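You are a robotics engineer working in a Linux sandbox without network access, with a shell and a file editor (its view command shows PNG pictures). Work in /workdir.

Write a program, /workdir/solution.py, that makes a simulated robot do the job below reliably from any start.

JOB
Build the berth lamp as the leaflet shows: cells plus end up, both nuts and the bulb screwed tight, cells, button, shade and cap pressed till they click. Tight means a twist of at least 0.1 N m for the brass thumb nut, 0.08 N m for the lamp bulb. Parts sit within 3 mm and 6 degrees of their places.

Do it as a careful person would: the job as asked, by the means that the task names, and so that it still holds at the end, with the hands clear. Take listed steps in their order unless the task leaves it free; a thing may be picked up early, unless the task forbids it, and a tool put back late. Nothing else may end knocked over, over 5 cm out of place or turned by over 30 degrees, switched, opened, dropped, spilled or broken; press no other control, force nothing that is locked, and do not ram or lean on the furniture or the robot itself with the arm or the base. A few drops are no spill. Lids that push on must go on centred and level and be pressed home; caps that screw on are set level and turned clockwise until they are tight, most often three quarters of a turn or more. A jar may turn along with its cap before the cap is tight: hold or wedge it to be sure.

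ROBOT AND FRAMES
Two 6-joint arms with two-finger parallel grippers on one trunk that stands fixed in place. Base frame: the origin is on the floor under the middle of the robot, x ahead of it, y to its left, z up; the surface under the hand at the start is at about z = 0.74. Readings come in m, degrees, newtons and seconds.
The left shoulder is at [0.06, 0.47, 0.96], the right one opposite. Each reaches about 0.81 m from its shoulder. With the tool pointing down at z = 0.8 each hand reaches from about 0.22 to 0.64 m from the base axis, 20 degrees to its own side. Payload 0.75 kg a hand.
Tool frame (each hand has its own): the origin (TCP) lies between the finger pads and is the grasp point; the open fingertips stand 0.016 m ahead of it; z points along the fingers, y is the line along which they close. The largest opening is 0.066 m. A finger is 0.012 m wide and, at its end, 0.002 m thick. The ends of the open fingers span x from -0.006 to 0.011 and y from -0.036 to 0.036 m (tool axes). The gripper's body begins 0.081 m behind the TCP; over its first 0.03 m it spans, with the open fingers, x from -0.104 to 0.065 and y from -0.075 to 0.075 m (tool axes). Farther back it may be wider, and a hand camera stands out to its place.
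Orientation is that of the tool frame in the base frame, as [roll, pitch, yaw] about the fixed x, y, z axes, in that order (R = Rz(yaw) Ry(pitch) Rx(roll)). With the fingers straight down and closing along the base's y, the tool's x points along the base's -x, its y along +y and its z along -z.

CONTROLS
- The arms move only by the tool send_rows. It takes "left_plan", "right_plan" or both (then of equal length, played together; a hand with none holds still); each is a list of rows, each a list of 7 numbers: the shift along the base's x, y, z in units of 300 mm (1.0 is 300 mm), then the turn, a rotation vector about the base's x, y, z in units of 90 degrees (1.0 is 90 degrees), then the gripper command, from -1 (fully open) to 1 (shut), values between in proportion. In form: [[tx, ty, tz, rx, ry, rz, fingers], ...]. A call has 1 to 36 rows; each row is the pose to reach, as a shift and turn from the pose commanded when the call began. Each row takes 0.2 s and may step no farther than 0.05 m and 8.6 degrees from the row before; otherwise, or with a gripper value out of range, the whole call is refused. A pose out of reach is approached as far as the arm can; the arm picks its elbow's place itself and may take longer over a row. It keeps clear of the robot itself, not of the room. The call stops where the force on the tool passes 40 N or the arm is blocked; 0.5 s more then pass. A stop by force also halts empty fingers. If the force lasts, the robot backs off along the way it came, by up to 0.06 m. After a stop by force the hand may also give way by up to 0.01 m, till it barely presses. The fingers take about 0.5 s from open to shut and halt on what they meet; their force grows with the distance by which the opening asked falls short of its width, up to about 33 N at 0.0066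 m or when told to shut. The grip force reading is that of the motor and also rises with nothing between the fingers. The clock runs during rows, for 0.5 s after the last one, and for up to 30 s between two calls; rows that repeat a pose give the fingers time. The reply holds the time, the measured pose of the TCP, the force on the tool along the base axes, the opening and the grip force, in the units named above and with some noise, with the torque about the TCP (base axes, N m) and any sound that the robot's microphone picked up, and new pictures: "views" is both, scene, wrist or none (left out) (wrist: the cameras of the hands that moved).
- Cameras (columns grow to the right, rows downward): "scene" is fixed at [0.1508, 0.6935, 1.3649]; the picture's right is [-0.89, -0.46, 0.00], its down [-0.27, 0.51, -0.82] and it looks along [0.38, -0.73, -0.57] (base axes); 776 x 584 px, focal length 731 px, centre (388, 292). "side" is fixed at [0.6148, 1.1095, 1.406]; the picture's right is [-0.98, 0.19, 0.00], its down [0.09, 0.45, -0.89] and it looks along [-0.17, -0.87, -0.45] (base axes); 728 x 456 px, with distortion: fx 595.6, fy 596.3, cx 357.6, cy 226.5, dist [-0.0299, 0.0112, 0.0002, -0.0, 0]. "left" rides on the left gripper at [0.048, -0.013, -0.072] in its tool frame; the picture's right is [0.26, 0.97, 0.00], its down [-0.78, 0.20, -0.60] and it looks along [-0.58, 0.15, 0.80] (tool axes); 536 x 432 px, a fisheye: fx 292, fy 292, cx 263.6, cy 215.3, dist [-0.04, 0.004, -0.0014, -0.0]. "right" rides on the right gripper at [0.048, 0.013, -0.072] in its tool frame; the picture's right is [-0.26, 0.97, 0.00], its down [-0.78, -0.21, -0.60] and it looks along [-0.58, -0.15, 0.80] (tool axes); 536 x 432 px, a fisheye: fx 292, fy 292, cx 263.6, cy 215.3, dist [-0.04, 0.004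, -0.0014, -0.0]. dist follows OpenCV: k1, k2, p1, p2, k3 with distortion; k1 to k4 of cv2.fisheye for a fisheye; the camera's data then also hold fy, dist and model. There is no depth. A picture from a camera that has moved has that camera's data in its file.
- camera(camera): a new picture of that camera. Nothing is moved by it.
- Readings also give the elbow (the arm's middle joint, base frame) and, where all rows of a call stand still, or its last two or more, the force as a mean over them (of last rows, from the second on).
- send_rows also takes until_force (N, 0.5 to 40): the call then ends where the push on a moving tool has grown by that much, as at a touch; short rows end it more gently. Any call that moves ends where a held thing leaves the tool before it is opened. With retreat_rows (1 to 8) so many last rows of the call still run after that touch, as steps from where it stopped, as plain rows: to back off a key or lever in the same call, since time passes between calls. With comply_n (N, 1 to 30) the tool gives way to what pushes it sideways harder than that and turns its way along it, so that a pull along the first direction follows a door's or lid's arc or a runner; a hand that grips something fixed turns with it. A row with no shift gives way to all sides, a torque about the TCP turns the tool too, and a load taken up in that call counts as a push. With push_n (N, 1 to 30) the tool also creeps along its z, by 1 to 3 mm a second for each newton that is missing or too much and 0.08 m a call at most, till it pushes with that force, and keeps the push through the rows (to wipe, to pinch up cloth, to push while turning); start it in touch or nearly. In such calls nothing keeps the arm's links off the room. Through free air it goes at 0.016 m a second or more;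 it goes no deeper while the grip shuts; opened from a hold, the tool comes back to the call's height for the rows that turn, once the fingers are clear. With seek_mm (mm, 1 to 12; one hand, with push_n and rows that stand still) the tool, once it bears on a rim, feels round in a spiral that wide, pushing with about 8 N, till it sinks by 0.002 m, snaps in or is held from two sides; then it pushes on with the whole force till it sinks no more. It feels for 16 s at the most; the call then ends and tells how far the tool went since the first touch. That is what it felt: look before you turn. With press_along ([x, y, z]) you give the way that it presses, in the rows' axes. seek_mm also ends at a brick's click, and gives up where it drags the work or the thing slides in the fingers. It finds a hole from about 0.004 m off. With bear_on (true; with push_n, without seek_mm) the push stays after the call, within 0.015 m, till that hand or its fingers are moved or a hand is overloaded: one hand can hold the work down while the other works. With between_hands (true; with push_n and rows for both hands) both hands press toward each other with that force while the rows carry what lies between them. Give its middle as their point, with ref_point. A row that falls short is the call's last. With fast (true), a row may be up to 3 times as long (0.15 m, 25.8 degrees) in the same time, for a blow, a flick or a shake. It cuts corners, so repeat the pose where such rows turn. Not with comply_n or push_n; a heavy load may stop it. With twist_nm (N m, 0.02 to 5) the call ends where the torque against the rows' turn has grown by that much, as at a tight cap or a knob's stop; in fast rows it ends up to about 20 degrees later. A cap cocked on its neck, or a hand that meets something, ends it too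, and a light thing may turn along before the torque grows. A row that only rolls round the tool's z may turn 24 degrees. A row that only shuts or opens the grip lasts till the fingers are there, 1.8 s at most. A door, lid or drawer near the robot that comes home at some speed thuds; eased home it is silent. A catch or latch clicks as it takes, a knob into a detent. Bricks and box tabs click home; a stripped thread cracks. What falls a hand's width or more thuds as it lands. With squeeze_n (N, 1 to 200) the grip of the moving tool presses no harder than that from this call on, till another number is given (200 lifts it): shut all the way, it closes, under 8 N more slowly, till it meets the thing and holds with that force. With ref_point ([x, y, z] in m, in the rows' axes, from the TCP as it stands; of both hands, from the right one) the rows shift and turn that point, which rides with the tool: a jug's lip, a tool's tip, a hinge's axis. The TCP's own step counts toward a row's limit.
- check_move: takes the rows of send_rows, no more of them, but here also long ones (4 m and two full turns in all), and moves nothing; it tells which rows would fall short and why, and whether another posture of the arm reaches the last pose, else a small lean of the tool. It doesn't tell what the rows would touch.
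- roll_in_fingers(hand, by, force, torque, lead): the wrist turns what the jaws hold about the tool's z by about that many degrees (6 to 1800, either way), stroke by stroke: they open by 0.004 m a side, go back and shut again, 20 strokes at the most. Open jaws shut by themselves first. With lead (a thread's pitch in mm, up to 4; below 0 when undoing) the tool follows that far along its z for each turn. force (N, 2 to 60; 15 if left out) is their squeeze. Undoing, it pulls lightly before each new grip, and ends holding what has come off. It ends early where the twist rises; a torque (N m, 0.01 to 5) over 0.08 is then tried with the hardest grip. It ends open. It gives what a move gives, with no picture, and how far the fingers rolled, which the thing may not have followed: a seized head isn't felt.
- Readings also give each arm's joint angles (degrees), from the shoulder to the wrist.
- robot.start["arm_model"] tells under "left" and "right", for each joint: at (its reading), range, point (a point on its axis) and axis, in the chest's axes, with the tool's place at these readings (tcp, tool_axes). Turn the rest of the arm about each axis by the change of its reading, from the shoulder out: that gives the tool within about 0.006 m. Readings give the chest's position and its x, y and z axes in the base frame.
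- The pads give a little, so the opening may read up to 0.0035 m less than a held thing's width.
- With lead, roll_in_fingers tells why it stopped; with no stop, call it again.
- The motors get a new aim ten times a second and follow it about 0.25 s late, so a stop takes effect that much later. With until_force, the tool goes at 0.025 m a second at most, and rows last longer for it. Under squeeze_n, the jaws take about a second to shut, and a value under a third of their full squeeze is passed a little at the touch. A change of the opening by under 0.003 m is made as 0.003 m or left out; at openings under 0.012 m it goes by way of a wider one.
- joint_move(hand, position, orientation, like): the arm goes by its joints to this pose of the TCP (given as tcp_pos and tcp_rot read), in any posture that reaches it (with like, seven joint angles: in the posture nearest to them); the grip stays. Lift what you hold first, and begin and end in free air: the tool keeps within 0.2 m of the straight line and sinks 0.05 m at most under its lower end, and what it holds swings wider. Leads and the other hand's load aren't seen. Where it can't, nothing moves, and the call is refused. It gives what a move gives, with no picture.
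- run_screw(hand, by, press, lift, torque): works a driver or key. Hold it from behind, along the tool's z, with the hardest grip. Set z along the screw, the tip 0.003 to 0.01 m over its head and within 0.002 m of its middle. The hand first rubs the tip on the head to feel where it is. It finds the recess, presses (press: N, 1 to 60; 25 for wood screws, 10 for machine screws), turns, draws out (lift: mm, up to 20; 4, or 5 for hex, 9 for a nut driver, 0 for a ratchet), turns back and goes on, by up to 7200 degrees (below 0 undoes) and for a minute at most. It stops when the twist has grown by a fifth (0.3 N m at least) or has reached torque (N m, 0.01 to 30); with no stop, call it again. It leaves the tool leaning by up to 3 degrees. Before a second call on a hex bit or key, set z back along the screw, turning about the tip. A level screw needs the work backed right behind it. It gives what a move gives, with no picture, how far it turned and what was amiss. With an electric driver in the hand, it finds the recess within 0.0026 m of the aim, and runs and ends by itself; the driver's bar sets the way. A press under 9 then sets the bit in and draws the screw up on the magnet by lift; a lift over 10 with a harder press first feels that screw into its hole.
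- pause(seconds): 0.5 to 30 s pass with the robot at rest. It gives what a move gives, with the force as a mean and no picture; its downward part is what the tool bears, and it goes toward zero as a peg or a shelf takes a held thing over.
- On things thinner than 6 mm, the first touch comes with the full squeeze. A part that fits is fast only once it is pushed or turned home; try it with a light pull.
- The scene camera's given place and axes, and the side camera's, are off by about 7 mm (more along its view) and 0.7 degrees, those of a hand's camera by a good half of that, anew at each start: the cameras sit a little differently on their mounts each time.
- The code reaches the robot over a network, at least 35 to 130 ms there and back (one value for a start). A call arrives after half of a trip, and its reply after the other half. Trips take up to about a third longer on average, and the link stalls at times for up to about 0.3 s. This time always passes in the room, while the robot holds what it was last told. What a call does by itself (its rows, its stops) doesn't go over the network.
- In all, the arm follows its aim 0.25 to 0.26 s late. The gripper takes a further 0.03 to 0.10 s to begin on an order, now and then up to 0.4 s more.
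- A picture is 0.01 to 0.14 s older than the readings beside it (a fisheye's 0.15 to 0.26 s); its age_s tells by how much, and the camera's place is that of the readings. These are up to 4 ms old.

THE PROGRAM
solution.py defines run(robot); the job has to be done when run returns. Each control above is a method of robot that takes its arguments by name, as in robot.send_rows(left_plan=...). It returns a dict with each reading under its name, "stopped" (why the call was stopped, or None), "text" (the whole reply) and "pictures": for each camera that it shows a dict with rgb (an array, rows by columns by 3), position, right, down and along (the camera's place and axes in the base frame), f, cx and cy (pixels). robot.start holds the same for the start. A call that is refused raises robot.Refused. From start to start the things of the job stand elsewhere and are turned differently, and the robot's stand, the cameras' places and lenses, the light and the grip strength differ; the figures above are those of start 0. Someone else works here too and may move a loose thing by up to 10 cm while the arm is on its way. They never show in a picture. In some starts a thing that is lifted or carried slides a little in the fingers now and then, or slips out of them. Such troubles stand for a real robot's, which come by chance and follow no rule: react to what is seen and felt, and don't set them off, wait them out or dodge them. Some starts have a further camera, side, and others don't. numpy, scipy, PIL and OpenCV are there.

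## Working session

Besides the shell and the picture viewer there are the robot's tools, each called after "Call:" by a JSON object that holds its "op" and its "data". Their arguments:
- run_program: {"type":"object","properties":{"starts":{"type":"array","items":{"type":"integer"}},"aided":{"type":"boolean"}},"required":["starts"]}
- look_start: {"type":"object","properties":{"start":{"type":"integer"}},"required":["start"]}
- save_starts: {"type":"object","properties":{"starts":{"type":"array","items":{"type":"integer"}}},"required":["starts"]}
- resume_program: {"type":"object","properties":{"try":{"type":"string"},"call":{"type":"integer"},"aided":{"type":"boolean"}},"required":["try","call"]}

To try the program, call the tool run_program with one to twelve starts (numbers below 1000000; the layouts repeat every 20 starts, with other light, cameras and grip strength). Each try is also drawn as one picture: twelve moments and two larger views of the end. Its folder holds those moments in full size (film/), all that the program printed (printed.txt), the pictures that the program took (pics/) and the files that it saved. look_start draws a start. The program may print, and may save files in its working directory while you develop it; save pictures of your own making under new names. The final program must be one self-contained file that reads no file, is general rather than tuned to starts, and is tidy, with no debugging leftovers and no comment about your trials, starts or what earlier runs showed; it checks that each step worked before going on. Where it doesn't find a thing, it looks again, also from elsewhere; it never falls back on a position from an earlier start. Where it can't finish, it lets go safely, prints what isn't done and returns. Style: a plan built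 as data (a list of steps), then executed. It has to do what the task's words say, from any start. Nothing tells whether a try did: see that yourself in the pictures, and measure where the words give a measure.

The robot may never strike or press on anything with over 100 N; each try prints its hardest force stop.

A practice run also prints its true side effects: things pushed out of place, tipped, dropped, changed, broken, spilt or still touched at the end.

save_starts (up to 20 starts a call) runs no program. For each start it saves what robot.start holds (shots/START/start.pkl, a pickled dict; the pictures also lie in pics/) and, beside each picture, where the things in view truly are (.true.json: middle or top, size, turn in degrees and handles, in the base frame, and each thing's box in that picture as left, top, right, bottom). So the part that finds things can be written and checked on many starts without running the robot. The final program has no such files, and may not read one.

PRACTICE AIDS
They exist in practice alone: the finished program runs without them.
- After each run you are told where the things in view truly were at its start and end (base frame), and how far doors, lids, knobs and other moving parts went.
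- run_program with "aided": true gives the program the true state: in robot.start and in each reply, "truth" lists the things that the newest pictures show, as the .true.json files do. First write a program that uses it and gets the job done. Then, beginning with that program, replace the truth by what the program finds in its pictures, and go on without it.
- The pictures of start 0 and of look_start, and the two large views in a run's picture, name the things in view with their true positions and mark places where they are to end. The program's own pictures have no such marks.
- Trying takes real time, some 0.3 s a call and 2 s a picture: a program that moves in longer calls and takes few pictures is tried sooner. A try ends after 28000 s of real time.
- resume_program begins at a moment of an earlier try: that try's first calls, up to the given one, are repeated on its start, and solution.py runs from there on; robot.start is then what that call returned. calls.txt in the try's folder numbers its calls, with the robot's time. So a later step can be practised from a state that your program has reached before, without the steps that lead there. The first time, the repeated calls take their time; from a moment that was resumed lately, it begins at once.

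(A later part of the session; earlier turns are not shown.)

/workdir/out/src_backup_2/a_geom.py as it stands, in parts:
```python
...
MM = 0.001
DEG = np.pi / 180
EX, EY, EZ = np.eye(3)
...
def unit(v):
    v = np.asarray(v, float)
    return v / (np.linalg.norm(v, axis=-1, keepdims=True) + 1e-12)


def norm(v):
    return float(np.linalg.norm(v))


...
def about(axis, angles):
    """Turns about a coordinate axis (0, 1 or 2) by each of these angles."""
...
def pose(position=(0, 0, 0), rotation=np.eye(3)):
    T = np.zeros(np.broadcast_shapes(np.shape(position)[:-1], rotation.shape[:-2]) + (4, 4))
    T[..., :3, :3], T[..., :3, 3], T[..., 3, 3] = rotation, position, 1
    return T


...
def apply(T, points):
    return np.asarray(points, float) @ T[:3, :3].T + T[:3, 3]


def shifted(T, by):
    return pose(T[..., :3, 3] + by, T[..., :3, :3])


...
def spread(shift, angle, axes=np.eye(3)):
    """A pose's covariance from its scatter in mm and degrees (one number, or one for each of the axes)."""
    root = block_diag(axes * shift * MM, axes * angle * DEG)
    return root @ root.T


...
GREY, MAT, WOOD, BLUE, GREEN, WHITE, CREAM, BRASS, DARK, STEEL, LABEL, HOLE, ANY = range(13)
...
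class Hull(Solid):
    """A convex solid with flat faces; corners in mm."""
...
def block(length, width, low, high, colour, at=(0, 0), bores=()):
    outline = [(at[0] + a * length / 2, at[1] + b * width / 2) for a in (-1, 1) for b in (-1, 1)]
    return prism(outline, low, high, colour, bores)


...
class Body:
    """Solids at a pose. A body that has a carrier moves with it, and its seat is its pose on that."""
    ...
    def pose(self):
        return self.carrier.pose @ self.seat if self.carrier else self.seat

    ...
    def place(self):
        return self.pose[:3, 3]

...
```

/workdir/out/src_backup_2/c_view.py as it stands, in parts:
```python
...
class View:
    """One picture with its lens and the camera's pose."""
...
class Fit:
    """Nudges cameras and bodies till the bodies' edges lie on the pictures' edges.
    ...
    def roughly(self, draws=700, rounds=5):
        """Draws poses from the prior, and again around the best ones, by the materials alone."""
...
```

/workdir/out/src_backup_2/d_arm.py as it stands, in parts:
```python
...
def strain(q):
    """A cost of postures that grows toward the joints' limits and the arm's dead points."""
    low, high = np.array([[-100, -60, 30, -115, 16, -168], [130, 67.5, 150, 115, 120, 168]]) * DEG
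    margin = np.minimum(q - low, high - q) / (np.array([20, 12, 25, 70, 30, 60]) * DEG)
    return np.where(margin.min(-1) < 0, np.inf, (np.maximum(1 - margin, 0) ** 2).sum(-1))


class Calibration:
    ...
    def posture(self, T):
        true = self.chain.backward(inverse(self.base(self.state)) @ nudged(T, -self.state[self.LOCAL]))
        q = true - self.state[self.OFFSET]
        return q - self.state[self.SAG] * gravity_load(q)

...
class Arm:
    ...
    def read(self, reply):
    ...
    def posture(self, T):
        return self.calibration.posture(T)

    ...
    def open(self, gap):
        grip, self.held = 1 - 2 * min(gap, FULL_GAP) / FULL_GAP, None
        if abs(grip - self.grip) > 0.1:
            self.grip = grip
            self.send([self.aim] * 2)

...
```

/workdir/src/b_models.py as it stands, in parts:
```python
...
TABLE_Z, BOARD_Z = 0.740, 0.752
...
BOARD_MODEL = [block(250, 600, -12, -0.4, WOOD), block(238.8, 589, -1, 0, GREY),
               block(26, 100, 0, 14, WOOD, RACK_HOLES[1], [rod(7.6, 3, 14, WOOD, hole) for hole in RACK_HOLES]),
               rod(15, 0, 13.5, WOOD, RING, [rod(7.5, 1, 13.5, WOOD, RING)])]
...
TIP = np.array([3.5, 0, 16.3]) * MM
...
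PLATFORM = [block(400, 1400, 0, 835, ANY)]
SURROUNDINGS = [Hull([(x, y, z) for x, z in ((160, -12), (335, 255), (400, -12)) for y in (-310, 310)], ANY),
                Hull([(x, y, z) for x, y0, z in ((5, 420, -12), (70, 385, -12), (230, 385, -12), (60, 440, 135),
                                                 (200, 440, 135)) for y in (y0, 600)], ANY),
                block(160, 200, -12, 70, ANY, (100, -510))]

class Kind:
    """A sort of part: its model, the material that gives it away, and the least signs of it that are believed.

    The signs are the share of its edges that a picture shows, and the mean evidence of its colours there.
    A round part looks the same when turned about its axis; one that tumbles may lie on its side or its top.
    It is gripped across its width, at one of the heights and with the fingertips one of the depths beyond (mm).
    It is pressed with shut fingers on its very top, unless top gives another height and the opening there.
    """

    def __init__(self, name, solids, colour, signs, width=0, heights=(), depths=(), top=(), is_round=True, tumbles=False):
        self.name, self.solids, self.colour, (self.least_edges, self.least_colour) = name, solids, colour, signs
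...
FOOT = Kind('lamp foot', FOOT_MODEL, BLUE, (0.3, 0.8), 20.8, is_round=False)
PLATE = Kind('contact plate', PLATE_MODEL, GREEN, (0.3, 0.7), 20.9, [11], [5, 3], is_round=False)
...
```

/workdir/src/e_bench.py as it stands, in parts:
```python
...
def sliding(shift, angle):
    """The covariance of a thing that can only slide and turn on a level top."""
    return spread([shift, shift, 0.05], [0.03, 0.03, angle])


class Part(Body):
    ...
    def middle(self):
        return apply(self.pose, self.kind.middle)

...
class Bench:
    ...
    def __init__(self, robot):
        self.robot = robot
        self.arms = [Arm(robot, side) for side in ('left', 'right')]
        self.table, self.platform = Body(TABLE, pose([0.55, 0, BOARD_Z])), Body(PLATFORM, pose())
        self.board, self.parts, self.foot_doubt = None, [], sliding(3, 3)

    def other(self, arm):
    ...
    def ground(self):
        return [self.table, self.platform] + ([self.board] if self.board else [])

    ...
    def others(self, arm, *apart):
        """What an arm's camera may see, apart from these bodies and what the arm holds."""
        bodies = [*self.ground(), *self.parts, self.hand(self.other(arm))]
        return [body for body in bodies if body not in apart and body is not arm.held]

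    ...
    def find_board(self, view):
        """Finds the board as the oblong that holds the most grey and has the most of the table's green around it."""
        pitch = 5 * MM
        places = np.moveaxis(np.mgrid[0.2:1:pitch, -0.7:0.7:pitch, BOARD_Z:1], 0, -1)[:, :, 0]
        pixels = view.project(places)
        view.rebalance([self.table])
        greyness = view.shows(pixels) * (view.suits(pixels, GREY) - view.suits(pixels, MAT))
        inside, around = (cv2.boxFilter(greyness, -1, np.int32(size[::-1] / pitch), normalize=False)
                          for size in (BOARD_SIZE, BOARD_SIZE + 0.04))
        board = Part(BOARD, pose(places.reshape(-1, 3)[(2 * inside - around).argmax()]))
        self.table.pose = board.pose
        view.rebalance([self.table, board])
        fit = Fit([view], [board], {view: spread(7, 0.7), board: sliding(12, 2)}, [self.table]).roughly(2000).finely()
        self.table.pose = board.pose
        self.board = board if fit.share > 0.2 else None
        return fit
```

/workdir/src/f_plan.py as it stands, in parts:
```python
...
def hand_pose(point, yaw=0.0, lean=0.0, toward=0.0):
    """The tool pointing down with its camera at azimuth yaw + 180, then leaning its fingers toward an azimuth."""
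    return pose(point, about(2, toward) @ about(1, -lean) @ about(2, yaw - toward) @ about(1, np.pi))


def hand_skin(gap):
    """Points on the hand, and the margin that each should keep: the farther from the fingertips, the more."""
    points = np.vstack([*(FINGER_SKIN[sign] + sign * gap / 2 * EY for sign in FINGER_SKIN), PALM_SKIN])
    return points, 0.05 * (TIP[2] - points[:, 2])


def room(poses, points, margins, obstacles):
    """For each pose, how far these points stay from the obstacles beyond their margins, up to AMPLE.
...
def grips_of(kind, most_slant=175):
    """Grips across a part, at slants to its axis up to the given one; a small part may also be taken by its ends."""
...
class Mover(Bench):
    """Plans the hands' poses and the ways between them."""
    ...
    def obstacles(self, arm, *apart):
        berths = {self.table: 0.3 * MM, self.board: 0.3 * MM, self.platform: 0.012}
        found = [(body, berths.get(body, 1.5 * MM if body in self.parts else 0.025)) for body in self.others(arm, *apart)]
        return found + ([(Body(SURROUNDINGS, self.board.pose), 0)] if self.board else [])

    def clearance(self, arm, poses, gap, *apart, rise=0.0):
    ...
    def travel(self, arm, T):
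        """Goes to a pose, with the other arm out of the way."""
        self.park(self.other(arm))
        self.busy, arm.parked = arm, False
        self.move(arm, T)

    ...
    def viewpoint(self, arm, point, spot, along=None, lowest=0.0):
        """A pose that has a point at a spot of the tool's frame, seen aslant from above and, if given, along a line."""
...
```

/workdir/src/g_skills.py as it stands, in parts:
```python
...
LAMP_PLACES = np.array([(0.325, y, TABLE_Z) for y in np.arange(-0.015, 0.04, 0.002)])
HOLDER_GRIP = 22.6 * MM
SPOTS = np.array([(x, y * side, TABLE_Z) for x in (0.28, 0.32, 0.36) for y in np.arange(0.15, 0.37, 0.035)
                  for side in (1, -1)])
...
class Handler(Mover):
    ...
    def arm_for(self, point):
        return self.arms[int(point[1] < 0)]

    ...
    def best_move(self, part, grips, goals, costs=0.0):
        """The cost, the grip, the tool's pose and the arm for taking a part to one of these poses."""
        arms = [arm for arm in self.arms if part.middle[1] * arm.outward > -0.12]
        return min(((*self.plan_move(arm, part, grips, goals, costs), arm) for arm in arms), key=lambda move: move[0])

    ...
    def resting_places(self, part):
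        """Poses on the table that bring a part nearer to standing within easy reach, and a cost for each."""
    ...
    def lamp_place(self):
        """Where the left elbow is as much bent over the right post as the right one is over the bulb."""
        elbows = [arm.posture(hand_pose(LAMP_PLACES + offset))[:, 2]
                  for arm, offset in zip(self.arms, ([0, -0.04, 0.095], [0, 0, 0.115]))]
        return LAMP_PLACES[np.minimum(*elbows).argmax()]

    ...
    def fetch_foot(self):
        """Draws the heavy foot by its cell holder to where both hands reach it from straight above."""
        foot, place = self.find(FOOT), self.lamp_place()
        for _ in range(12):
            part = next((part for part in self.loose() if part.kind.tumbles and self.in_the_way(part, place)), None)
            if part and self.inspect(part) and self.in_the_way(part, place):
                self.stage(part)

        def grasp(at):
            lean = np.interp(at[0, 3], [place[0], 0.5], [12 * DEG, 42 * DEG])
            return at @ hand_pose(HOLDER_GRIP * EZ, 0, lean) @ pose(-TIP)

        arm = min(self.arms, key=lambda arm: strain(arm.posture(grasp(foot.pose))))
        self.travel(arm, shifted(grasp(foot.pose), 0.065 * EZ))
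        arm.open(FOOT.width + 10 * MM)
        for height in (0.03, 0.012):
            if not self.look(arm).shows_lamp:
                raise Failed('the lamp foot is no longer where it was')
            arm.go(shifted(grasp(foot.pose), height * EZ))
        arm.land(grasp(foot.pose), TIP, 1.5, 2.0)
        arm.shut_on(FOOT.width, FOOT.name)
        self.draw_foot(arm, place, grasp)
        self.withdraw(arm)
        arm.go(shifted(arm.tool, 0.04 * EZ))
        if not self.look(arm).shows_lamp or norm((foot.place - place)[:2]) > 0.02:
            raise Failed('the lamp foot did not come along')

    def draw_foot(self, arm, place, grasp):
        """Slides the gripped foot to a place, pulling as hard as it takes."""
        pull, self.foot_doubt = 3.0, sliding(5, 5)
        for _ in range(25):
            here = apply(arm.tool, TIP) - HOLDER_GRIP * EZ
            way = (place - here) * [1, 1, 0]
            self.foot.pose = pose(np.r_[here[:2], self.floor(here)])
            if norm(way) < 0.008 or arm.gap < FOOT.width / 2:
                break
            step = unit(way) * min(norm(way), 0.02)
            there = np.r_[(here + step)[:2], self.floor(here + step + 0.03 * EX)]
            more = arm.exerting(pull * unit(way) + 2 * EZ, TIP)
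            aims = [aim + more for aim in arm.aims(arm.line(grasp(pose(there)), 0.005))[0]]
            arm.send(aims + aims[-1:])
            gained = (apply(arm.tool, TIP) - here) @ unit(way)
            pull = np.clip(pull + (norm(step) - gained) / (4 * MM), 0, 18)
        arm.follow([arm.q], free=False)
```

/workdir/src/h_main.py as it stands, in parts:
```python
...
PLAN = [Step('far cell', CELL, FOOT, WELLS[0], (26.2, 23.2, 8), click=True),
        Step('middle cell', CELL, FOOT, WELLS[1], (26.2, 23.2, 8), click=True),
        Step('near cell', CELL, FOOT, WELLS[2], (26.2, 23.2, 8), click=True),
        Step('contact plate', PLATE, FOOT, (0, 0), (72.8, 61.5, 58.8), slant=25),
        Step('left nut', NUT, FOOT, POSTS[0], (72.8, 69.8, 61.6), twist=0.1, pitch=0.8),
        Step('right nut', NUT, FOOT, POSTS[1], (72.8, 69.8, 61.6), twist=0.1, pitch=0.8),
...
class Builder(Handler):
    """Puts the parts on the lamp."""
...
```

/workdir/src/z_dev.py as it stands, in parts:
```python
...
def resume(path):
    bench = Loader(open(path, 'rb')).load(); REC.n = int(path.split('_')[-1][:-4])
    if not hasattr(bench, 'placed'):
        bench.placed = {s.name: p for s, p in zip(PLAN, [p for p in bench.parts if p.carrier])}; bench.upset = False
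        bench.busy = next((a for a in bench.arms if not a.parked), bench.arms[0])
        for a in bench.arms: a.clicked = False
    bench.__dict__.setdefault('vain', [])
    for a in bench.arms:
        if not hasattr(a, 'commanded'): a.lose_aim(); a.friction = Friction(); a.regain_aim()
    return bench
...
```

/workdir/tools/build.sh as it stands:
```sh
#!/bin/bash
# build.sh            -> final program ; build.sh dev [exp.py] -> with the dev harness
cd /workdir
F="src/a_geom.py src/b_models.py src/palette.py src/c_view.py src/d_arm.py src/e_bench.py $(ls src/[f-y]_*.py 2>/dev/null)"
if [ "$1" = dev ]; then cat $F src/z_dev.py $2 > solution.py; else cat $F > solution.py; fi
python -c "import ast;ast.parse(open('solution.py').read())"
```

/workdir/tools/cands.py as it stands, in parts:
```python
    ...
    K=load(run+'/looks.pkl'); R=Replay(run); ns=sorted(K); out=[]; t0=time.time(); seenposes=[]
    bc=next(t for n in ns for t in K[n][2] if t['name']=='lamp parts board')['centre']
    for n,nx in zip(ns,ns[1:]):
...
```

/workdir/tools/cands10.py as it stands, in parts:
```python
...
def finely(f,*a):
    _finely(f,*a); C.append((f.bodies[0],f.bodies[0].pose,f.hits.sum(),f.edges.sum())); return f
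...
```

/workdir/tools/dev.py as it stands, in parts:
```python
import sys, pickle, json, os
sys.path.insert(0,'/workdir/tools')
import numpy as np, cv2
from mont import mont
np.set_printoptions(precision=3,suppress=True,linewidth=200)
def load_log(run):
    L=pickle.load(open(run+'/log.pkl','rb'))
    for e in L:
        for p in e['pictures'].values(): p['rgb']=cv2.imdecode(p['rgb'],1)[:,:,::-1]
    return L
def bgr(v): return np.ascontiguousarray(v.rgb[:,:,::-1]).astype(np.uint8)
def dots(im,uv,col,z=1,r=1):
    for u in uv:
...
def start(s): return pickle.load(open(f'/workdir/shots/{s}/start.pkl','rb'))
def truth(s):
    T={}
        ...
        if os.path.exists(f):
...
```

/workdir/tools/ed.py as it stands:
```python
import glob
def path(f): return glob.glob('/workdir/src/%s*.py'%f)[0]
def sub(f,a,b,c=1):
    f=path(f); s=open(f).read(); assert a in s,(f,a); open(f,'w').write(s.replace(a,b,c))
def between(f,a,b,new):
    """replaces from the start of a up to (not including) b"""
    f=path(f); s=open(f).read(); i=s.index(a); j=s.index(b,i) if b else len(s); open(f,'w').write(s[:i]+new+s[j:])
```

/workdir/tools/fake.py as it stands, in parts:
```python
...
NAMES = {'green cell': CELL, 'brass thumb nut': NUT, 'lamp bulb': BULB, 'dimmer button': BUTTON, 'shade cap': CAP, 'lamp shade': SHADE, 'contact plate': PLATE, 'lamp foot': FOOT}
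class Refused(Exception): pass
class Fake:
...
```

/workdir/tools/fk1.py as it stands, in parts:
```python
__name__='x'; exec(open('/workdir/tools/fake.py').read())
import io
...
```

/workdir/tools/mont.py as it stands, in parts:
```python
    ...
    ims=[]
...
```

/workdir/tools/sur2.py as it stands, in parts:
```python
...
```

View /workdir/out/m0.png

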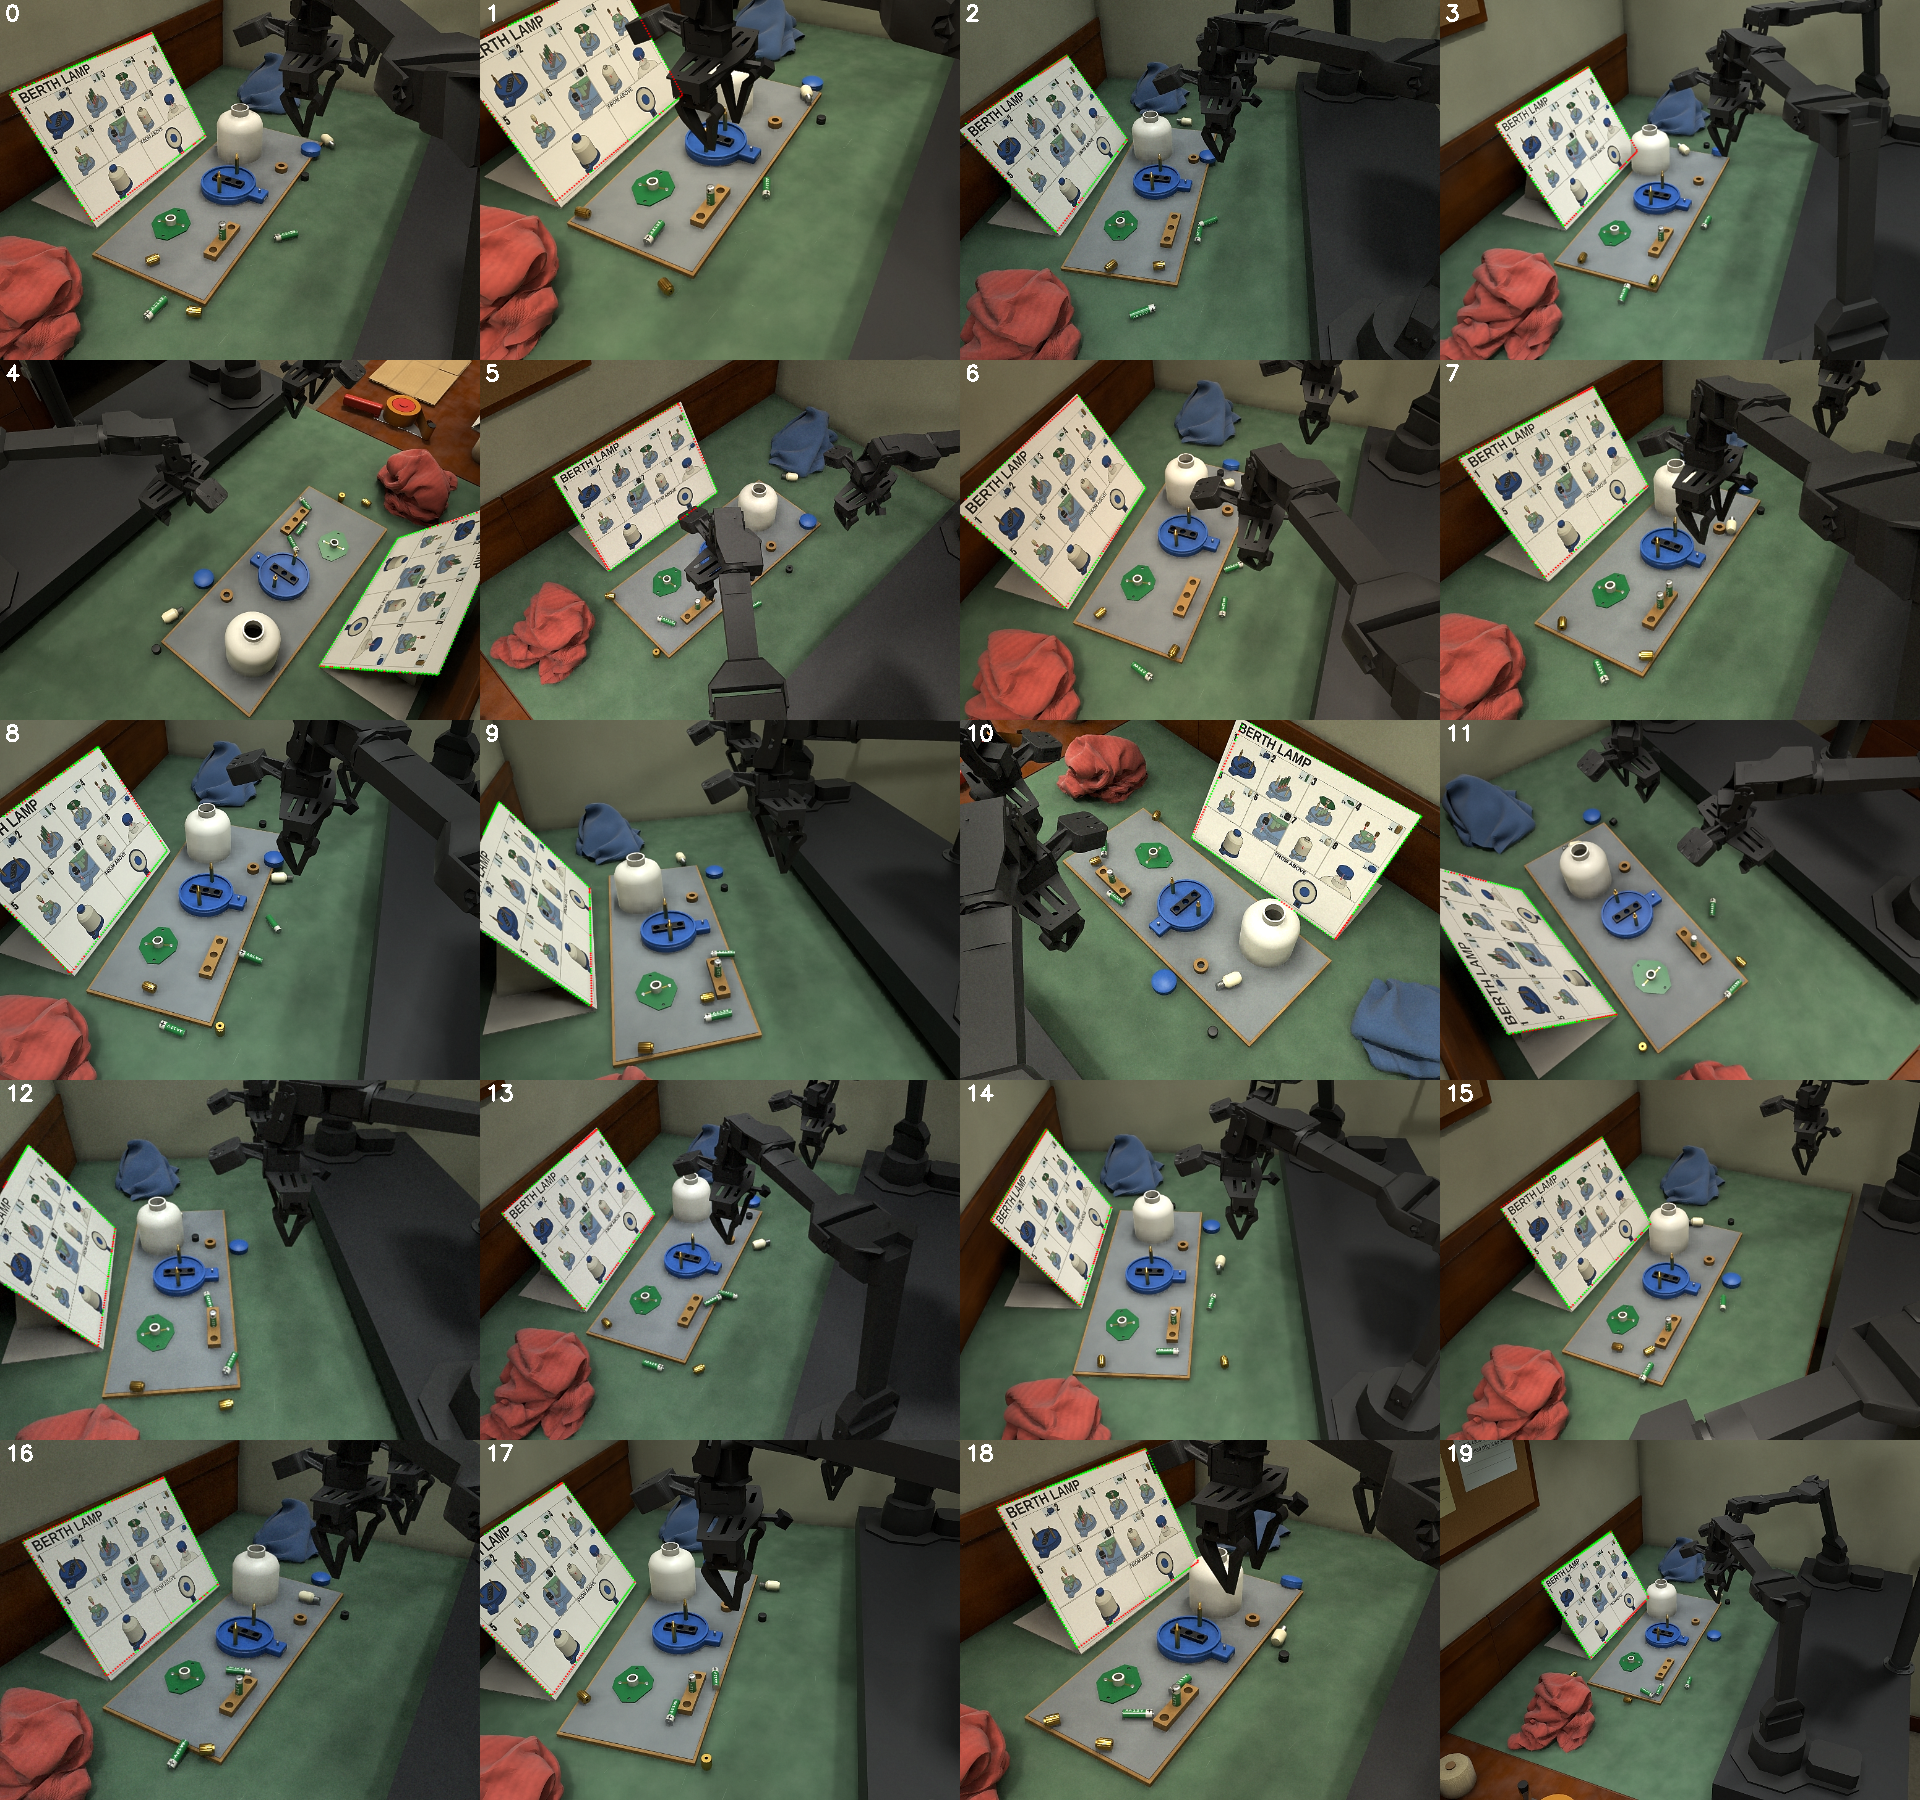

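```bash
cd /workdir; export OPENBLAS_NUM_THREADS=1; for L in 303 308; do (python tools/sur4.py $L 30 0.05 > out/l$L.txt &) ; done; sleep 45; paste out/l303.txt out/l308.txt | cut -c1-170
```

```text
0 share 0.72 [176.] [175.23  17.93 -11.87  -0.04  -0.    -1.9 ]	0 share 0.68 [170.] [166.11  23.68 -12.06   0.01  -0.    -1.33]
1 share 0.58 [98.] [165.69  57.97 -12.1   -0.03  -0.    -0.74]	1 share 0.43 [80.] [165.76  57.85 -11.95  -0.03  -0.    -0.84]
2 share 0.69 [146.] [160.49  -5.52 -11.97  -0.01  -0.    -3.8 ]	2 share 0.60 [127.] [150.2    2.95 -12.1    0.03  -0.    -3.11]
3 share 0.76 [162.] [163.33 -35.36 -11.99   0.    -0.    -1.46]	3 share 0.73 [156.] [155.39 -27.86 -12.04   0.     0.    -1.15]
4 share 0.48 [95.] [167.73  85.85 -11.98   0.04  -0.     2.5 ]	4 share 0.46 [80.] [164.61  82.86 -12.01  -0.     0.     2.36]
5 share 0.47 [99.] [182.54  38.79 -11.9   -0.03   0.    -0.23]	5 share 0.47 [98.] [175.89  40.4  -11.96  -0.01  -0.    -0.15]
6 share 0.48 [111.] [163.21  63.   -11.9   -0.06  -0.     1.84]	6 share 0.46 [109.] [155.77  66.43 -12.07   0.01  -0.     2.26]
7 share 0.79 [188.] [182.48 -21.46 -11.98  -0.05  -0.    -0.34]	7 share 0.64 [154.] [172.88 -15.64 -12.04   0.02  -0.     0.25]
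8 share 0.59 [120.] [160.4   60.5  -12.1   -0.02  -0.    -3.02]	8 share 0.44 [91.] [151.3   66.31 -12.13   0.03  -0.    -2.48]
9 share 0.57 [95.] [161.74 -40.17 -12.08   0.02  -0.01   2.38]	9 share 0.51 [87.] [154.87 -30.82 -12.1    0.05  -0.01   2.83]
10 share 0.47 [100.] [158.77 -67.54 -12.    -0.     0.     3.41]	10 share 0.56 [149.] [151.28 -68.62 -12.    -0.    -0.     3.43]
11 share 0.36 [77.] [153.49 -27.78 -11.94  -0.03   0.     2.36]	11 share 0.38 [73.] [150.84 -27.32 -12.06   0.03  -0.01   2.69]
12 share 0.51 [93.] [163.18 -22.94 -12.02  -0.01  -0.     4.81]	12 share 0.40 [65.] [155.57 -15.68 -12.08   0.02  -0.     5.25]
13 share 0.48 [105.] [171.85  25.22 -11.95  -0.05  -0.     1.89]	13 share 0.45 [100.] [163.94  30.2  -11.95  -0.04  -0.     2.36]
14 share 0.66 [125.] [ 151.35 -110.01  -12.13    0.04   -0.01    0.15]	14 share 0.53 [101.] [ 145.5  -103.59  -12.1     0.07   -0.      0.41]
15 share 0.73 [158.] [163.77 -38.69 -11.99  -0.02  -0.    -3.69]	15 share 0.56 [122.] [155.19 -31.83 -12.03   0.01  -0.    -3.24]
16 share 0.67 [175.] [171.39  18.17 -11.91  -0.05  -0.     0.25]	16 share 0.60 [154.] [161.24  23.83 -12.08   0.01  -0.     1.  ]
17 share 0.67 [135.] [178.32  12.67 -12.25   0.01   0.     1.27]	17 share 0.57 [104.] [167.22  20.18 -12.12   0.05  -0.     2.05]
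18 share 0.72 [194.] [157.06 -90.27 -12.01  -0.02  -0.    -2.22]	18 share 0.56 [149.] [146.44 -82.6  -12.17   0.04  -0.    -1.62]
19 share 0.91 [150.] [163.8  -22.54 -12.01  -0.01  -0.    -2.59]	19 share 0.77 [129.] [155.58 -14.99 -12.02  -0.01  -0.    -2.28]
20 share 0.62 [101.] [166.52  23.5  -11.97   0.05   0.01  -0.83]	20 share 0.59 [95.] [167.44  24.52 -11.97   0.05   0.01  -0.72]
21 share 0.44 [101.] [161.74  59.17 -11.91  -0.05  -0.    -0.68]	21 share 0.46 [107.] [154.67  63.39 -12.04   0.    -0.    -0.31]
22 share 0.34 [69.] [156.95   1.52 -12.01   0.01  -0.    -3.61]	22 share 0.43 [88.] [150.18   0.51 -11.95   0.04  -0.    -3.5 ]
23 share 0.61 [102.] [159.33 -33.31 -12.16   0.04  -0.01  -1.14]	23 share 0.46 [78.] [152.62 -27.23 -12.11   0.04  -0.    -0.66]
24 share 0.50 [106.] [170.41  81.58 -11.93  -0.05  -0.     2.04]	24 share 0.44 [94.] [163.51  83.2  -11.96  -0.03  -0.     2.47]
25 share 0.71 [172.] [184.76  37.41 -12.01  -0.04  -0.    -0.48]	25 share 0.64 [150.] [175.24  42.64 -12.05   0.02   0.     0.14]
26 share 0.46 [101.] [163.86  61.64 -12.01  -0.02  -0.     1.94]	26 share 0.48 [87.] [156.5   65.47 -12.21   0.06   0.     2.28]
27 share 0.47 [100.] [179.21 -14.68 -12.04   0.04   0.    -0.24]	27 share 0.37 [66.] [172.67 -12.75 -12.09   0.03   0.     0.08]
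28 share 0.46 [103.] [158.9   60.32 -11.97  -0.04  -0.    -2.63]	28 share 0.50 [113.] [152.02  65.42 -12.06   0.01  -0.    -2.44]
29 share 0.63 [168.] [160.27 -39.04 -11.9   -0.03  -0.01   2.58]	29 share 0.50 [115.] [157.18 -35.07 -11.97   0.    -0.01   2.71]
30 share 0.73 [116.] [159.87 -72.9  -11.98  -0.01   0.     2.9 ]	30 share 0.72 [112.] [159.89 -72.92 -11.98  -0.01   0.     2.9 ]
31 share 0.54 [121.] [154.69 -31.29 -11.99  -0.03  -0.     2.58]	31 share 0.50 [108.] [150.27 -27.61 -12.07   0.03  -0.     2.73]
32 share 0.49 [99.] [159.58 -17.55 -11.94   0.02  -0.     5.49]	32 share 0.49 [103.] [156.73 -21.11 -11.99   0.02   0.     5.29]
33 share 0.62 [136.] [171.98  24.52 -12.01  -0.03  -0.     2.06]	33 share 0.51 [114.] [164.26  29.82 -12.05   0.02   0.     2.29]
34 share 0.51 [86.] [ 147.9  -109.21  -12.01    0.01   -0.      0.1 ]	34 share 0.54 [92.] [ 143.16 -102.84  -12.03    0.02   -0.01    0.13]
35 share 0.55 [120.] [160.42 -33.29 -11.86  -0.04  -0.    -3.44]	35 share 0.48 [107.] [154.36 -30.31 -12.12   0.04  -0.    -3.21]
36 share 0.74 [133.] [166.23  22.02 -11.97  -0.04   0.     0.59]	36 share 0.64 [116.] [162.91  26.7  -12.01  -0.     0.     0.8 ]
37 share 0.36 [76.] [174.61  16.96 -11.96  -0.02  -0.     1.77]	37 share 0.49 [102.] [167.69  18.67 -11.9   -0.05  -0.     1.66]
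38 share 0.73 [115.] [152.61 -87.52 -11.95  -0.04   0.01  -2.07]	38 share 0.73 [116.] [152.65 -87.53 -11.95  -0.05   0.01  -2.07]
39 share 0.72 [182.] [167.75 -27.8  -12.12  -0.05  -0.    -3.01]	39 share 0.62 [140.] [158.07 -20.52 -12.08   0.03  -0.    -2.33]
```

```bash
cd /workdir; export OPENBLAS_NUM_THREADS=1; tail -30 runs/025_start15/detail.txt | cut -c1-200; python - <<'EOF'
exec(open('/workdir/tools/lib.py').read())
class R: pass
r=R(); r.start=start(15); b=Mover(r); b.find_board(View(r.start['pictures']['scene']))
A=b.arms[1]
for fx,fy in ((.548,-.02),(.598,-.02),(.61,-.01)):
  foot=Part(FOOT,pose([fx,fy,BOARD_Z])); b.parts=[foot]
  for off in (0,-15,-26):
    for lean,toward in ((42,0),(47,0),(52,0),(45,10),(45,20)):
        T=foot.pose@hand_pose(np.array([off,0,22.6])*MM,0,lean*DEG,toward*DEG)@pose(-TIP)
        q=A.posture(T); pts,m=hand_skin(31*MM); keep=pts[:,2]<TIP[2]-.012
        print(fx,off,lean,toward,'q',(q/DEG).round(),'strain %.2f'%strain(q),'up %.2f'%strain(A.posture(shifted(T,.065*EZ))),'room %.1f'%(room(T[None],pts[keep],0*m[keep],[(foot,0),(Body(BOARD_MODEL,pose([fx+.005,fy,BOARD_Z])),0)])[0]/MM))
EOF
```

```text
[92 246s] inspect lamp foot True [600.13 -26.74 788.49] tilt 0 moved [ 4.74  0.67 -0.  ]
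[92 246s] lamp place [325.   9. 740.]
[96 262s]    look left share 0.71 board 55/153 lamp 308/356 corr [ 0.12  0.16 -0.21 -0.02  0.03  0.02] foot [599.87 -27.13 752.11] 0.2
[97 264s] FAILED the left arm was stopped on its way
[103 282s]    look right share 0.72 board 16/122 lamp 498/596 corr [-0.   -0.06 -0.04  0.    0.02  0.02] foot [599.48 -26.43 752.11] 0.0
[103 282s] inspect lamp foot True [599.61 -26.44 788.51] tilt 0 moved [-0.39  0.71  0.  ]
[103 282s] lamp place [325.   9. 740.]
[107 298s]    look left share 0.48 board 87/154 lamp 178/394 corr [ 0.06  0.02  0.11  0.   -0.03 -0.01] foot [595.25 -26.92 752.11] 3.4
[108 300s] FAILED the left arm was stopped on its way
[114 318s]    look right share 0.71 board 19/128 lamp 499/605 corr [-0.26 -0.03 -0.11 -0.    0.03  0.06] foot [599.24 -26.08 752.11] 0.2
[114 318s] inspect lamp foot True [599.37 -26.09 788.51] tilt 0 moved [3.99 0.83 0.01]
[114 318s] lamp place [325.   9. 740.]
[118 334s]    look left share 0.50 board 83/155 lamp 202/415 corr [-0.01  0.02  0.08  0.01  0.01  0.01] foot [595.43 -26.9  752.11] 2.7
[119 336s] FAILED the left arm was stopped on its way
[125 354s]    look right share 0.73 board 24/118 lamp 506/604 corr [-0.21 -0.03 -0.02  0.    0.02  0.04] foot [599.03 -26.24 752.11] 0.2
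[125 354s] inspect lamp foot True [599.16 -26.25 788.51] tilt 0 moved [ 3.6   0.65 -0.  ]
[125 354s] lamp place [325.   9. 740.]
[129 370s]    look left share 0.77 board 76/149 lamp 385/446 corr [ 0.09  0.02  0.49 -0.03 -0.01  0.02] foot [598.83 -26.32 752.04] 0.1
[130 371s] FAILED the left arm was stopped on its way
[136 390s]    look right share 0.73 board 27/119 lamp 503/604 corr [-0.03  0.02 -0.01  0.01  0.02  0.01] foot [598.86 -26.48 752.04] 0.2
[136 390s] inspect lamp foot True [599.   -26.49 788.44] tilt 0 moved [ 0.03 -0.16  0.  ]
[136 390s] lamp place [325.   9. 740.]
[140 406s]    look left share 0.27 board 30/157 lamp 141/482 corr [ 0.29 -0.36  0.15  0.   -0.01  0.02] foot [598.47 -25.67 752.  ] 0.3
[140 406s] FAILED the lamp foot is no longer where it was
[145 424s]    look right share 0.71 board 12/120 lamp 501/605 corr [-0.04  0.04 -0.05  0.01  0.03  0.01] foot [599.59 -26.12 752.01] 0.3
[145 424s] inspect lamp foot True [599.71 -26.14 788.41] tilt 0 moved [ 1.1  -0.46  0.01]
[145 424s] lamp place [325.   9. 740.]
[149 440s]    look left share 0.77 board 70/153 lamp 361/409 corr [-0.03  0.09  0.08 -0.04 -0.   -0.  ] foot [599.56 -26.34 751.96] 0.2
[150 442s] FAILED the left arm was stopped on its way
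[154 454s] cpu 26.684039834999997
0.548 0 42 0 q [ 52.  61.  52. -45.  48.  78.] strain 0.22 up 0.02 room 6.8
0.548 0 47 0 q [ 54.  60.  56. -54.  46.  87.] strain 0.18 up 0.00 room 6.8
0.548 0 52 0 q [ 55.  60.  59. -64.  46.  96.] strain 0.24 up 0.04 room 6.0
0.548 0 45 10 q [ 51.  56.  64. -53.  36.  89.] strain 0.13 up 0.04 room 5.5
0.548 0 45 20 q [ 49.  53.  70. -53.  25.  91.] strain 0.49 up 0.28 room 3.0
0.548 -15 42 0 q [ 54.  59.  57. -47.  48.  81.] strain 0.07 up 0.00 room 6.8
0.548 -15 47 0 q [ 55.  58.  60. -56.  46.  90.] strain 0.08 up 0.01 room 6.8
0.548 -15 52 0 q [ 56.  59.  63. -65.  46.  99.] strain 0.15 up 0.05 room 6.5
0.548 -15 45 10 q [ 52.  54.  67. -55.  35.  93.] strain 0.15 up 0.05 room 5.5
0.548 -15 45 20 q [ 50.  51.  73. -57.  25.  97.] strain 0.52 up 0.30 room 3.0
0.548 -26 42 0 q [ 55.  57.  60. -48.  47.  83.] strain 0.02 up 0.00 room 6.8
0.548 -26 47 0 q [ 56.  57.  63. -57.  46.  92.] strain 0.05 up 0.01 room 6.8
0.548 -26 52 0 q [ 57.  57.  65. -67.  46. 101.] strain 0.12 up 0.05 room 5.4
0.548 -26 45 10 q [ 53.  53.  70. -57.  35.  95.] strain 0.16 up 0.05 room 4.9
0.548 -26 45 20 q [ 51.  50.  76. -60.  25. 100.] strain 0.53 up 0.31 room 2.1
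0.598 0 42 0 q [ 49.  73.  27. -38.  55.  64.] strain inf up inf room 6.8
0.598 0 47 0 q [ 50.  70.  36. -47.  50.  73.] strain inf up 0.99 room 6.8
0.598 0 52 0 q [ 51.  69.  42. -56.  47.  83.] strain inf up 0.49 room 6.0
0.598 0 45 10 q [ 47.  64.  47. -43.  39.  75.] strain 0.66 up 0.14 room 5.5
0.598 0 45 20 q [ 45.  60.  55. -39.  28.  74.] strain 0.51 up 0.17 room 3.0
0.598 -15 42 0 q [ 50.  68.  37. -40.  52.  69.] strain inf up 0.85 room 6.8
0.598 -15 47 0 q [ 51.  66.  43. -49.  48.  78.] strain 1.03 up 0.33 room 6.8
0.598 -15 52 0 q [ 52.  66.  48. -59.  46.  87.] strain 0.83 up 0.14 room 6.5
0.598 -15 45 10 q [ 48.  61.  53. -46.  37.  79.] strain 0.32 up 0.02 room 5.5
0.598 -15 45 20 q [ 46.  58.  60. -43.  27.  79.] strain 0.44 up 0.21 room 3.0
0.598 -26 42 0 q [ 51.  65.  43. -42.  51.  72.] strain 0.92 up 0.37 room 6.8
0.598 -26 47 0 q [ 52.  64.  48. -51.  47.  81.] strain 0.61 up 0.11 room 6.8
0.598 -26 52 0 q [ 53.  64.  52. -61.  46.  90.] strain 0.54 up 0.04 room 5.4
0.598 -26 45 10 q [ 49.  59.  57. -49.  37.  82.] strain 0.21 up 0.02 room 4.9
0.598 -26 45 20 q [ 47.  56.  63. -46.  26.  83.] strain 0.44 up 0.24 room 2.1
0.61 0 42 0 q [ 48.  81.  11. -35.  62.  58.] strain inf up inf room 6.8
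0.61 0 47 0 q [ 49.  82.  11. -40.  59.  62.] strain inf up inf room 6.8
0.61 0 52 0 q [ 50.  76.  27. -51.  51.  74.] strain inf up inf room 6.0
0.61 0 45 10 q [ 47.  69.  36. -39.  43.  69.] strain inf up 1.02 room 5.5
0.61 0 45 20 q [ 45.  65.  46. -34.  32.  68.] strain 0.92 up 0.26 room 3.0
0.61 -15 42 0 q [ 49.  79.  15. -36.  61.  60.] strain inf up inf room 6.8
0.61 -15 47 0 q [ 50.  73.  30. -45.  53.  71.] strain inf up 1.73 room 6.8
0.61 -15 52 0 q [ 51.  71.  37. -55.  49.  81.] strain inf up 0.90 room 6.5
0.61 -15 45 10 q [ 48.  66.  44. -42.  41.  74.] strain 0.96 up 0.32 room 5.5
0.61 -15 45 20 q [ 46.  62.  52. -38.  30.  73.] strain 0.56 up 0.14 room 3.0
0.61 -26 42 0 q [ 50.  72.  29. -39.  56.  66.] strain inf up inf room 6.8
0.61 -26 47 0 q [ 51.  69.  37. -47.  51.  75.] strain inf up 0.88 room 6.8
0.61 -26 52 0 q [ 52.  68.  42. -57.  48.  84.] strain inf up 0.45 room 5.4
0.61 -26 45 10 q [ 49.  63.  48. -44.  39.  77.] strain 0.56 up 0.10 room 4.9
0.61 -26 45 20 q [ 47.  60.  56. -41.  29.  77.] strain 0.45 up 0.16 room 2.1
```

```bash
cd /workdir; export OPENBLAS_NUM_THREADS=1; cp -r src out/src_bak_025; python - <<'EOF'
exec(open('/workdir/tools/ed.py').read())
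between('b','SURROUNDINGS = [','\n\nclass Kind','''CLOTHS = [Hull([(x, y, z) for x, y0, z in ((5, 420, -12), (70, 385, -12), (230, 385, -12), (60, 440, 135),
                                           (200, 440, 135)) for y in (y0, 600)], ANY),
          block(160, 200, -12, 70, ANY, (100, -510))]
LEAFLET = [Hull([(x + t, y, z) for x, z in ((0, 0), (151.5, 262.4)) for y in (-210, 210) for t in (0, 3)], WHITE)]
LEAFLET_STAND = [Hull([(x, y, z) for x, z in ((0, 0), (151.5, 262.4), (200, 0)) for y in (-210, 210)], ANY)]
''')
sub('e','''        self.board, self.parts, self.foot_doubt = None, [], sliding(3, 3)
''','''        self.board, self.clutter, self.parts, self.foot_doubt = None, [], [], sliding(3, 3)
''')
sub('e','''        self.board = board if fit.share > 0.2 else None
        return fit
''','''        if fit.share > 0.2:
            self.board = board
            self.clutter = [Body(CLOTHS, board.pose), *(Body(LEAFLET_STAND, T) for T in self.leaflet_poses(view))]

    def leaflet_poses(self, view):
        """Where the leaflet stands behind the board; if the view does not tell, wherever it may stand."""
        leaflet = Body(LEAFLET, self.board.pose @ pose([0.165, 0, TABLE_Z - BOARD_Z]))
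        fit = Fit([view], [leaflet], {leaflet: spread([12, 55, 0.5], [0.1, 0.1, 3])}, self.ground())
        if fit.roughly(2000).roughly().finely().share > 0.25:
            return [leaflet.pose]
        return [shifted(fit.first[0], y * EY) for y in (-0.1, 0.1)]
''')
sub('f','''        found = [(body, berths.get(body, 1.5 * MM if body in self.parts else 0.025)) for body in self.others(arm, *apart)]
        return found + ([(Body(SURROUNDINGS, self.board.pose), 0)] if self.board else [])
''','''        berths.update({body: 1.5 * MM for body in self.parts + self.clutter})
        return [(body, berths.get(body, 0.025)) for body in self.others(arm, *apart) + self.clutter]
''')
sub('g','HOLDER_GRIP = 22.6 * MM\n','')
between('g','        def grasp(at):','        self.travel(arm, shifted(grasp(foot.pose), 0.065','''        def holder_grip(arm, far, at):
            """The farther the foot stands, the nearer to its end the holder is taken, and the more from the side."""
            lean = np.interp(at[0, 3], [place[0], 0.5], [12 * DEG, 42 * DEG])
            point = np.array([-30 * far, 0, 22.6]) * MM
            return at @ hand_pose(point, 0, lean, -15 * DEG * far * arm.outward) @ pose(-TIP)

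        arm, far = min(itertools.product(self.arms, (0, 0.5, 1)),
                       key=lambda way: strain(way[0].posture(holder_grip(*way, foot.pose))) + 0.6 * way[1])
        grasp = functools.partial(holder_grip, arm, far)
''')
sub('g','here = apply(arm.tool, TIP) - HOLDER_GRIP * EZ','here = where()')
sub('g','gained = (apply(arm.tool, TIP) - here) @ unit(way)','gained = (where() - here) @ unit(way)')
sub('g','''        pull, self.foot_doubt = 3.0, sliding(5, 5)
''','''        pull, self.foot_doubt = 3.0, sliding(5, 5)
        where = lambda: apply(arm.tool, TIP) - apply(grasp(pose()), TIP)
''')
sub('z','''    bench.__dict__.setdefault('vain', [])
''','''    bench.__dict__.setdefault('vain', []); bench.__dict__.setdefault('clutter', [Body(CLOTHS, bench.board.pose)])
''')
EOF
cat > tools/reach.py <<'EOF'
"""Plans a first move for every loose part of every layout (true places), offline."""
exec(open('/workdir/tools/fake.py').read().split("class Refused")[0])
class R: pass
def things(n):
    T={}
    for s in (n,n+20):
        for t in truth(s):
            if t['name'] in NAMES and not any(k[0]==t['name'] and norm(np.subtract(k[1],t['centre']))<.006 for k in T): T[t['name'],tuple(t['centre'])]=t
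    return list(T.values())
for n in map(int,sys.argv[1:]):
    r=R(); r.start=start(n); b=Builder(r); b.find_board(View(r.start['pictures']['scene']))
    T=things(n); bt=[t for t in truth(n)+truth(n+20) if t['name']=='lamp parts board'][0]
    d=np.r_[bt['centre'][:2],BOARD_Z]-b.board.place
    for body in [b.board,b.table,*b.clutter]: body.pose=shifted(body.pose,d)
    for t in T:
        k=NAMES[t['name']]; x,y,z=t['centre']
        if k is FOOT: P=pose([x+.015,y,BOARD_Z])
        elif k is PLATE: P=pose([x,y,.752],about(2,12*DEG))
        else:
            Rm=about(2,t['yaw']*DEG)@about(1,t['tilt']*DEG); P=pose([x,y,z],Rm)@pose(-k.middle)
        b.parts.append(Part(k,P))
    for a in b.arms: a.q=a.posture(hand_pose([0.28,0.42*a.outward,1.0]))
    b.foot.pose=pose(b.lamp_place()); out=[]
    for p in b.parts:
        if p.kind is FOOT: continue
        step=[s for s in PLAN if s.kind is p.kind][0]
        goals,costs=b.resting_places(p)
        c,_,take,arm=b.best_move(p,grips_of(p.kind,175 if p.kind.tumbles else 45),goals,costs)
        try: b.viewpoint(b.arm_for(p.middle),p.middle,(0,0,.05+p.kind.reach)); v=''
        except Failed: v=' NOVIEW'
        out.append('%s%s %.0f%s'%(p.kind.name[-4:],'' if p.tilt<.3 else '_',c,v)+(' (%.0f %.0f)'%tuple(p.middle[:2]/MM) if c>20 else ''))
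    print(n,len(b.clutter),len(T),' | '.join(out),flush=True)
EOF
tools/build.sh dev; (python tools/reach.py 0 1 2 3 4 5 6 7 8 9 > out/r0.txt 2>&1 &); python tools/reach.py 10 11 12 13 14 15 16 17 18 19; sleep 5; cat out/r0.txt
```

```text
10 2 11 late 2 | cell_ 10 | cell 1 | cell_ 11 |  nut_ 4 |  nut_ 14 | bulb_ 3 | tton 1 | hade 2 |  cap 1
11 2 11 late 2 | cell_ 4 | cell 1 | cell_ 10 |  nut_ 7 |  nut_ 14 | bulb_ 3 | tton_ 2 | hade 2 |  cap 1
12 2 11 late 1 | cell_ 4 | cell 0 | cell_ 10 |  nut_ 6 |  nut_ 6 | bulb_ 5 | tton 1 | hade 2 |  cap 1
13 2 11 late 1 | cell_ 4 | cell_ 5 | cell_ 10 |  nut_ 3 |  nut_ 7 | bulb_ 2 | tton 1 | hade 2 |  cap 1
14 2 11 late 2 | cell_ 5 | cell 1 | cell_ 3 |  nut_ 9 |  nut_ 8 | bulb_ 40 (371 -33) | tton 1 | hade 2 |  cap 1
15 2 11 late 2 | cell_ 10 | cell 1 | cell_ 11 |  nut_ 10 |  nut_ 10 | bulb_ 9 | tton 1 | hade 2 |  cap 1
16 2 11 late 1 | cell_ 5 | cell 0 | cell_ 10 |  nut_ 3 |  nut_ 4 | bulb_ 4 | tton_ 13 | hade 2 |  cap 1
17 2 11 late 1 | cell_ 7 | cell 0 | cell_ 10 |  nut 1 |  nut_ 12 | bulb_ 2 | tton 1 | hade 3 |  cap 2
18 2 11 late 1 | cell_ 10 | cell 0 | cell_ 10 |  nut_ 4 |  nut_ 10 | bulb_ 4 | tton 1 | hade 1 |  cap_ 1
19 2 11 late 2 | cell_ 4 | cell_ 5 | cell_ 3 |  nut_ 10 |  nut_ 15 | bulb_ 3 | tton 1 | hade 2 |  cap 1
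0 2 11 late 2 | cell_ 3 | cell 1 | cell_ 5 |  nut_ 3 |  nut_ 3 | bulb_ 3 | tton 1 | hade 2 |  cap 1
1 2 11 late 1 | cell_ 10 | cell 0 | cell_ 4 |  nut_ 9 |  nut_ 4 | bulb_ 2 | tton 0 | hade 2 |  cap 1
2 2 11 late 2 | cell_ 4 | cell_ 4 | cell_ 6 |  nut_ 3 |  nut_ 10 | bulb_ 9 | tton_ 13 | hade 2 |  cap 1
3 2 11 late 2 | cell_ 4 | cell 1 | cell_ 10 |  nut_ 3 |  nut_ 10 | bulb_ 4 | tton 1 | hade 2 |  cap_ 1
4 2 11 late 1 | cell_ 3 | cell_ 10 | cell_ 4 |  nut 1 |  nut_ 4 | bulb_ 3 | tton 1 | hade 2 |  cap 1
5 2 11 late 1 | cell_ 5 | cell 0 | cell_ 11 |  nut 1 |  nut_ 11 | bulb_ 12 | tton_ 13 | hade 2 |  cap 1
6 2 11 late 2 | cell_ 6 | cell_ 4 | cell_ 10 |  nut_ 3 |  nut_ 12 | bulb_ 11 | tton 1 | hade 1 |  cap_ 2
7 2 11 late 1 | cell_ 5 | cell 0 | cell 1 |  nut_ 3 |  nut_ 10 | bulb_ 2 | tton 1 | hade 2 |  cap 1
8 2 11 late 2 | cell_ 4 | cell_ 2 | cell_ 178 (383 8) |  nut_ 13 |  nut_ 7 | bulb_ 4 | tton 1 | hade 2 |  cap 1
```

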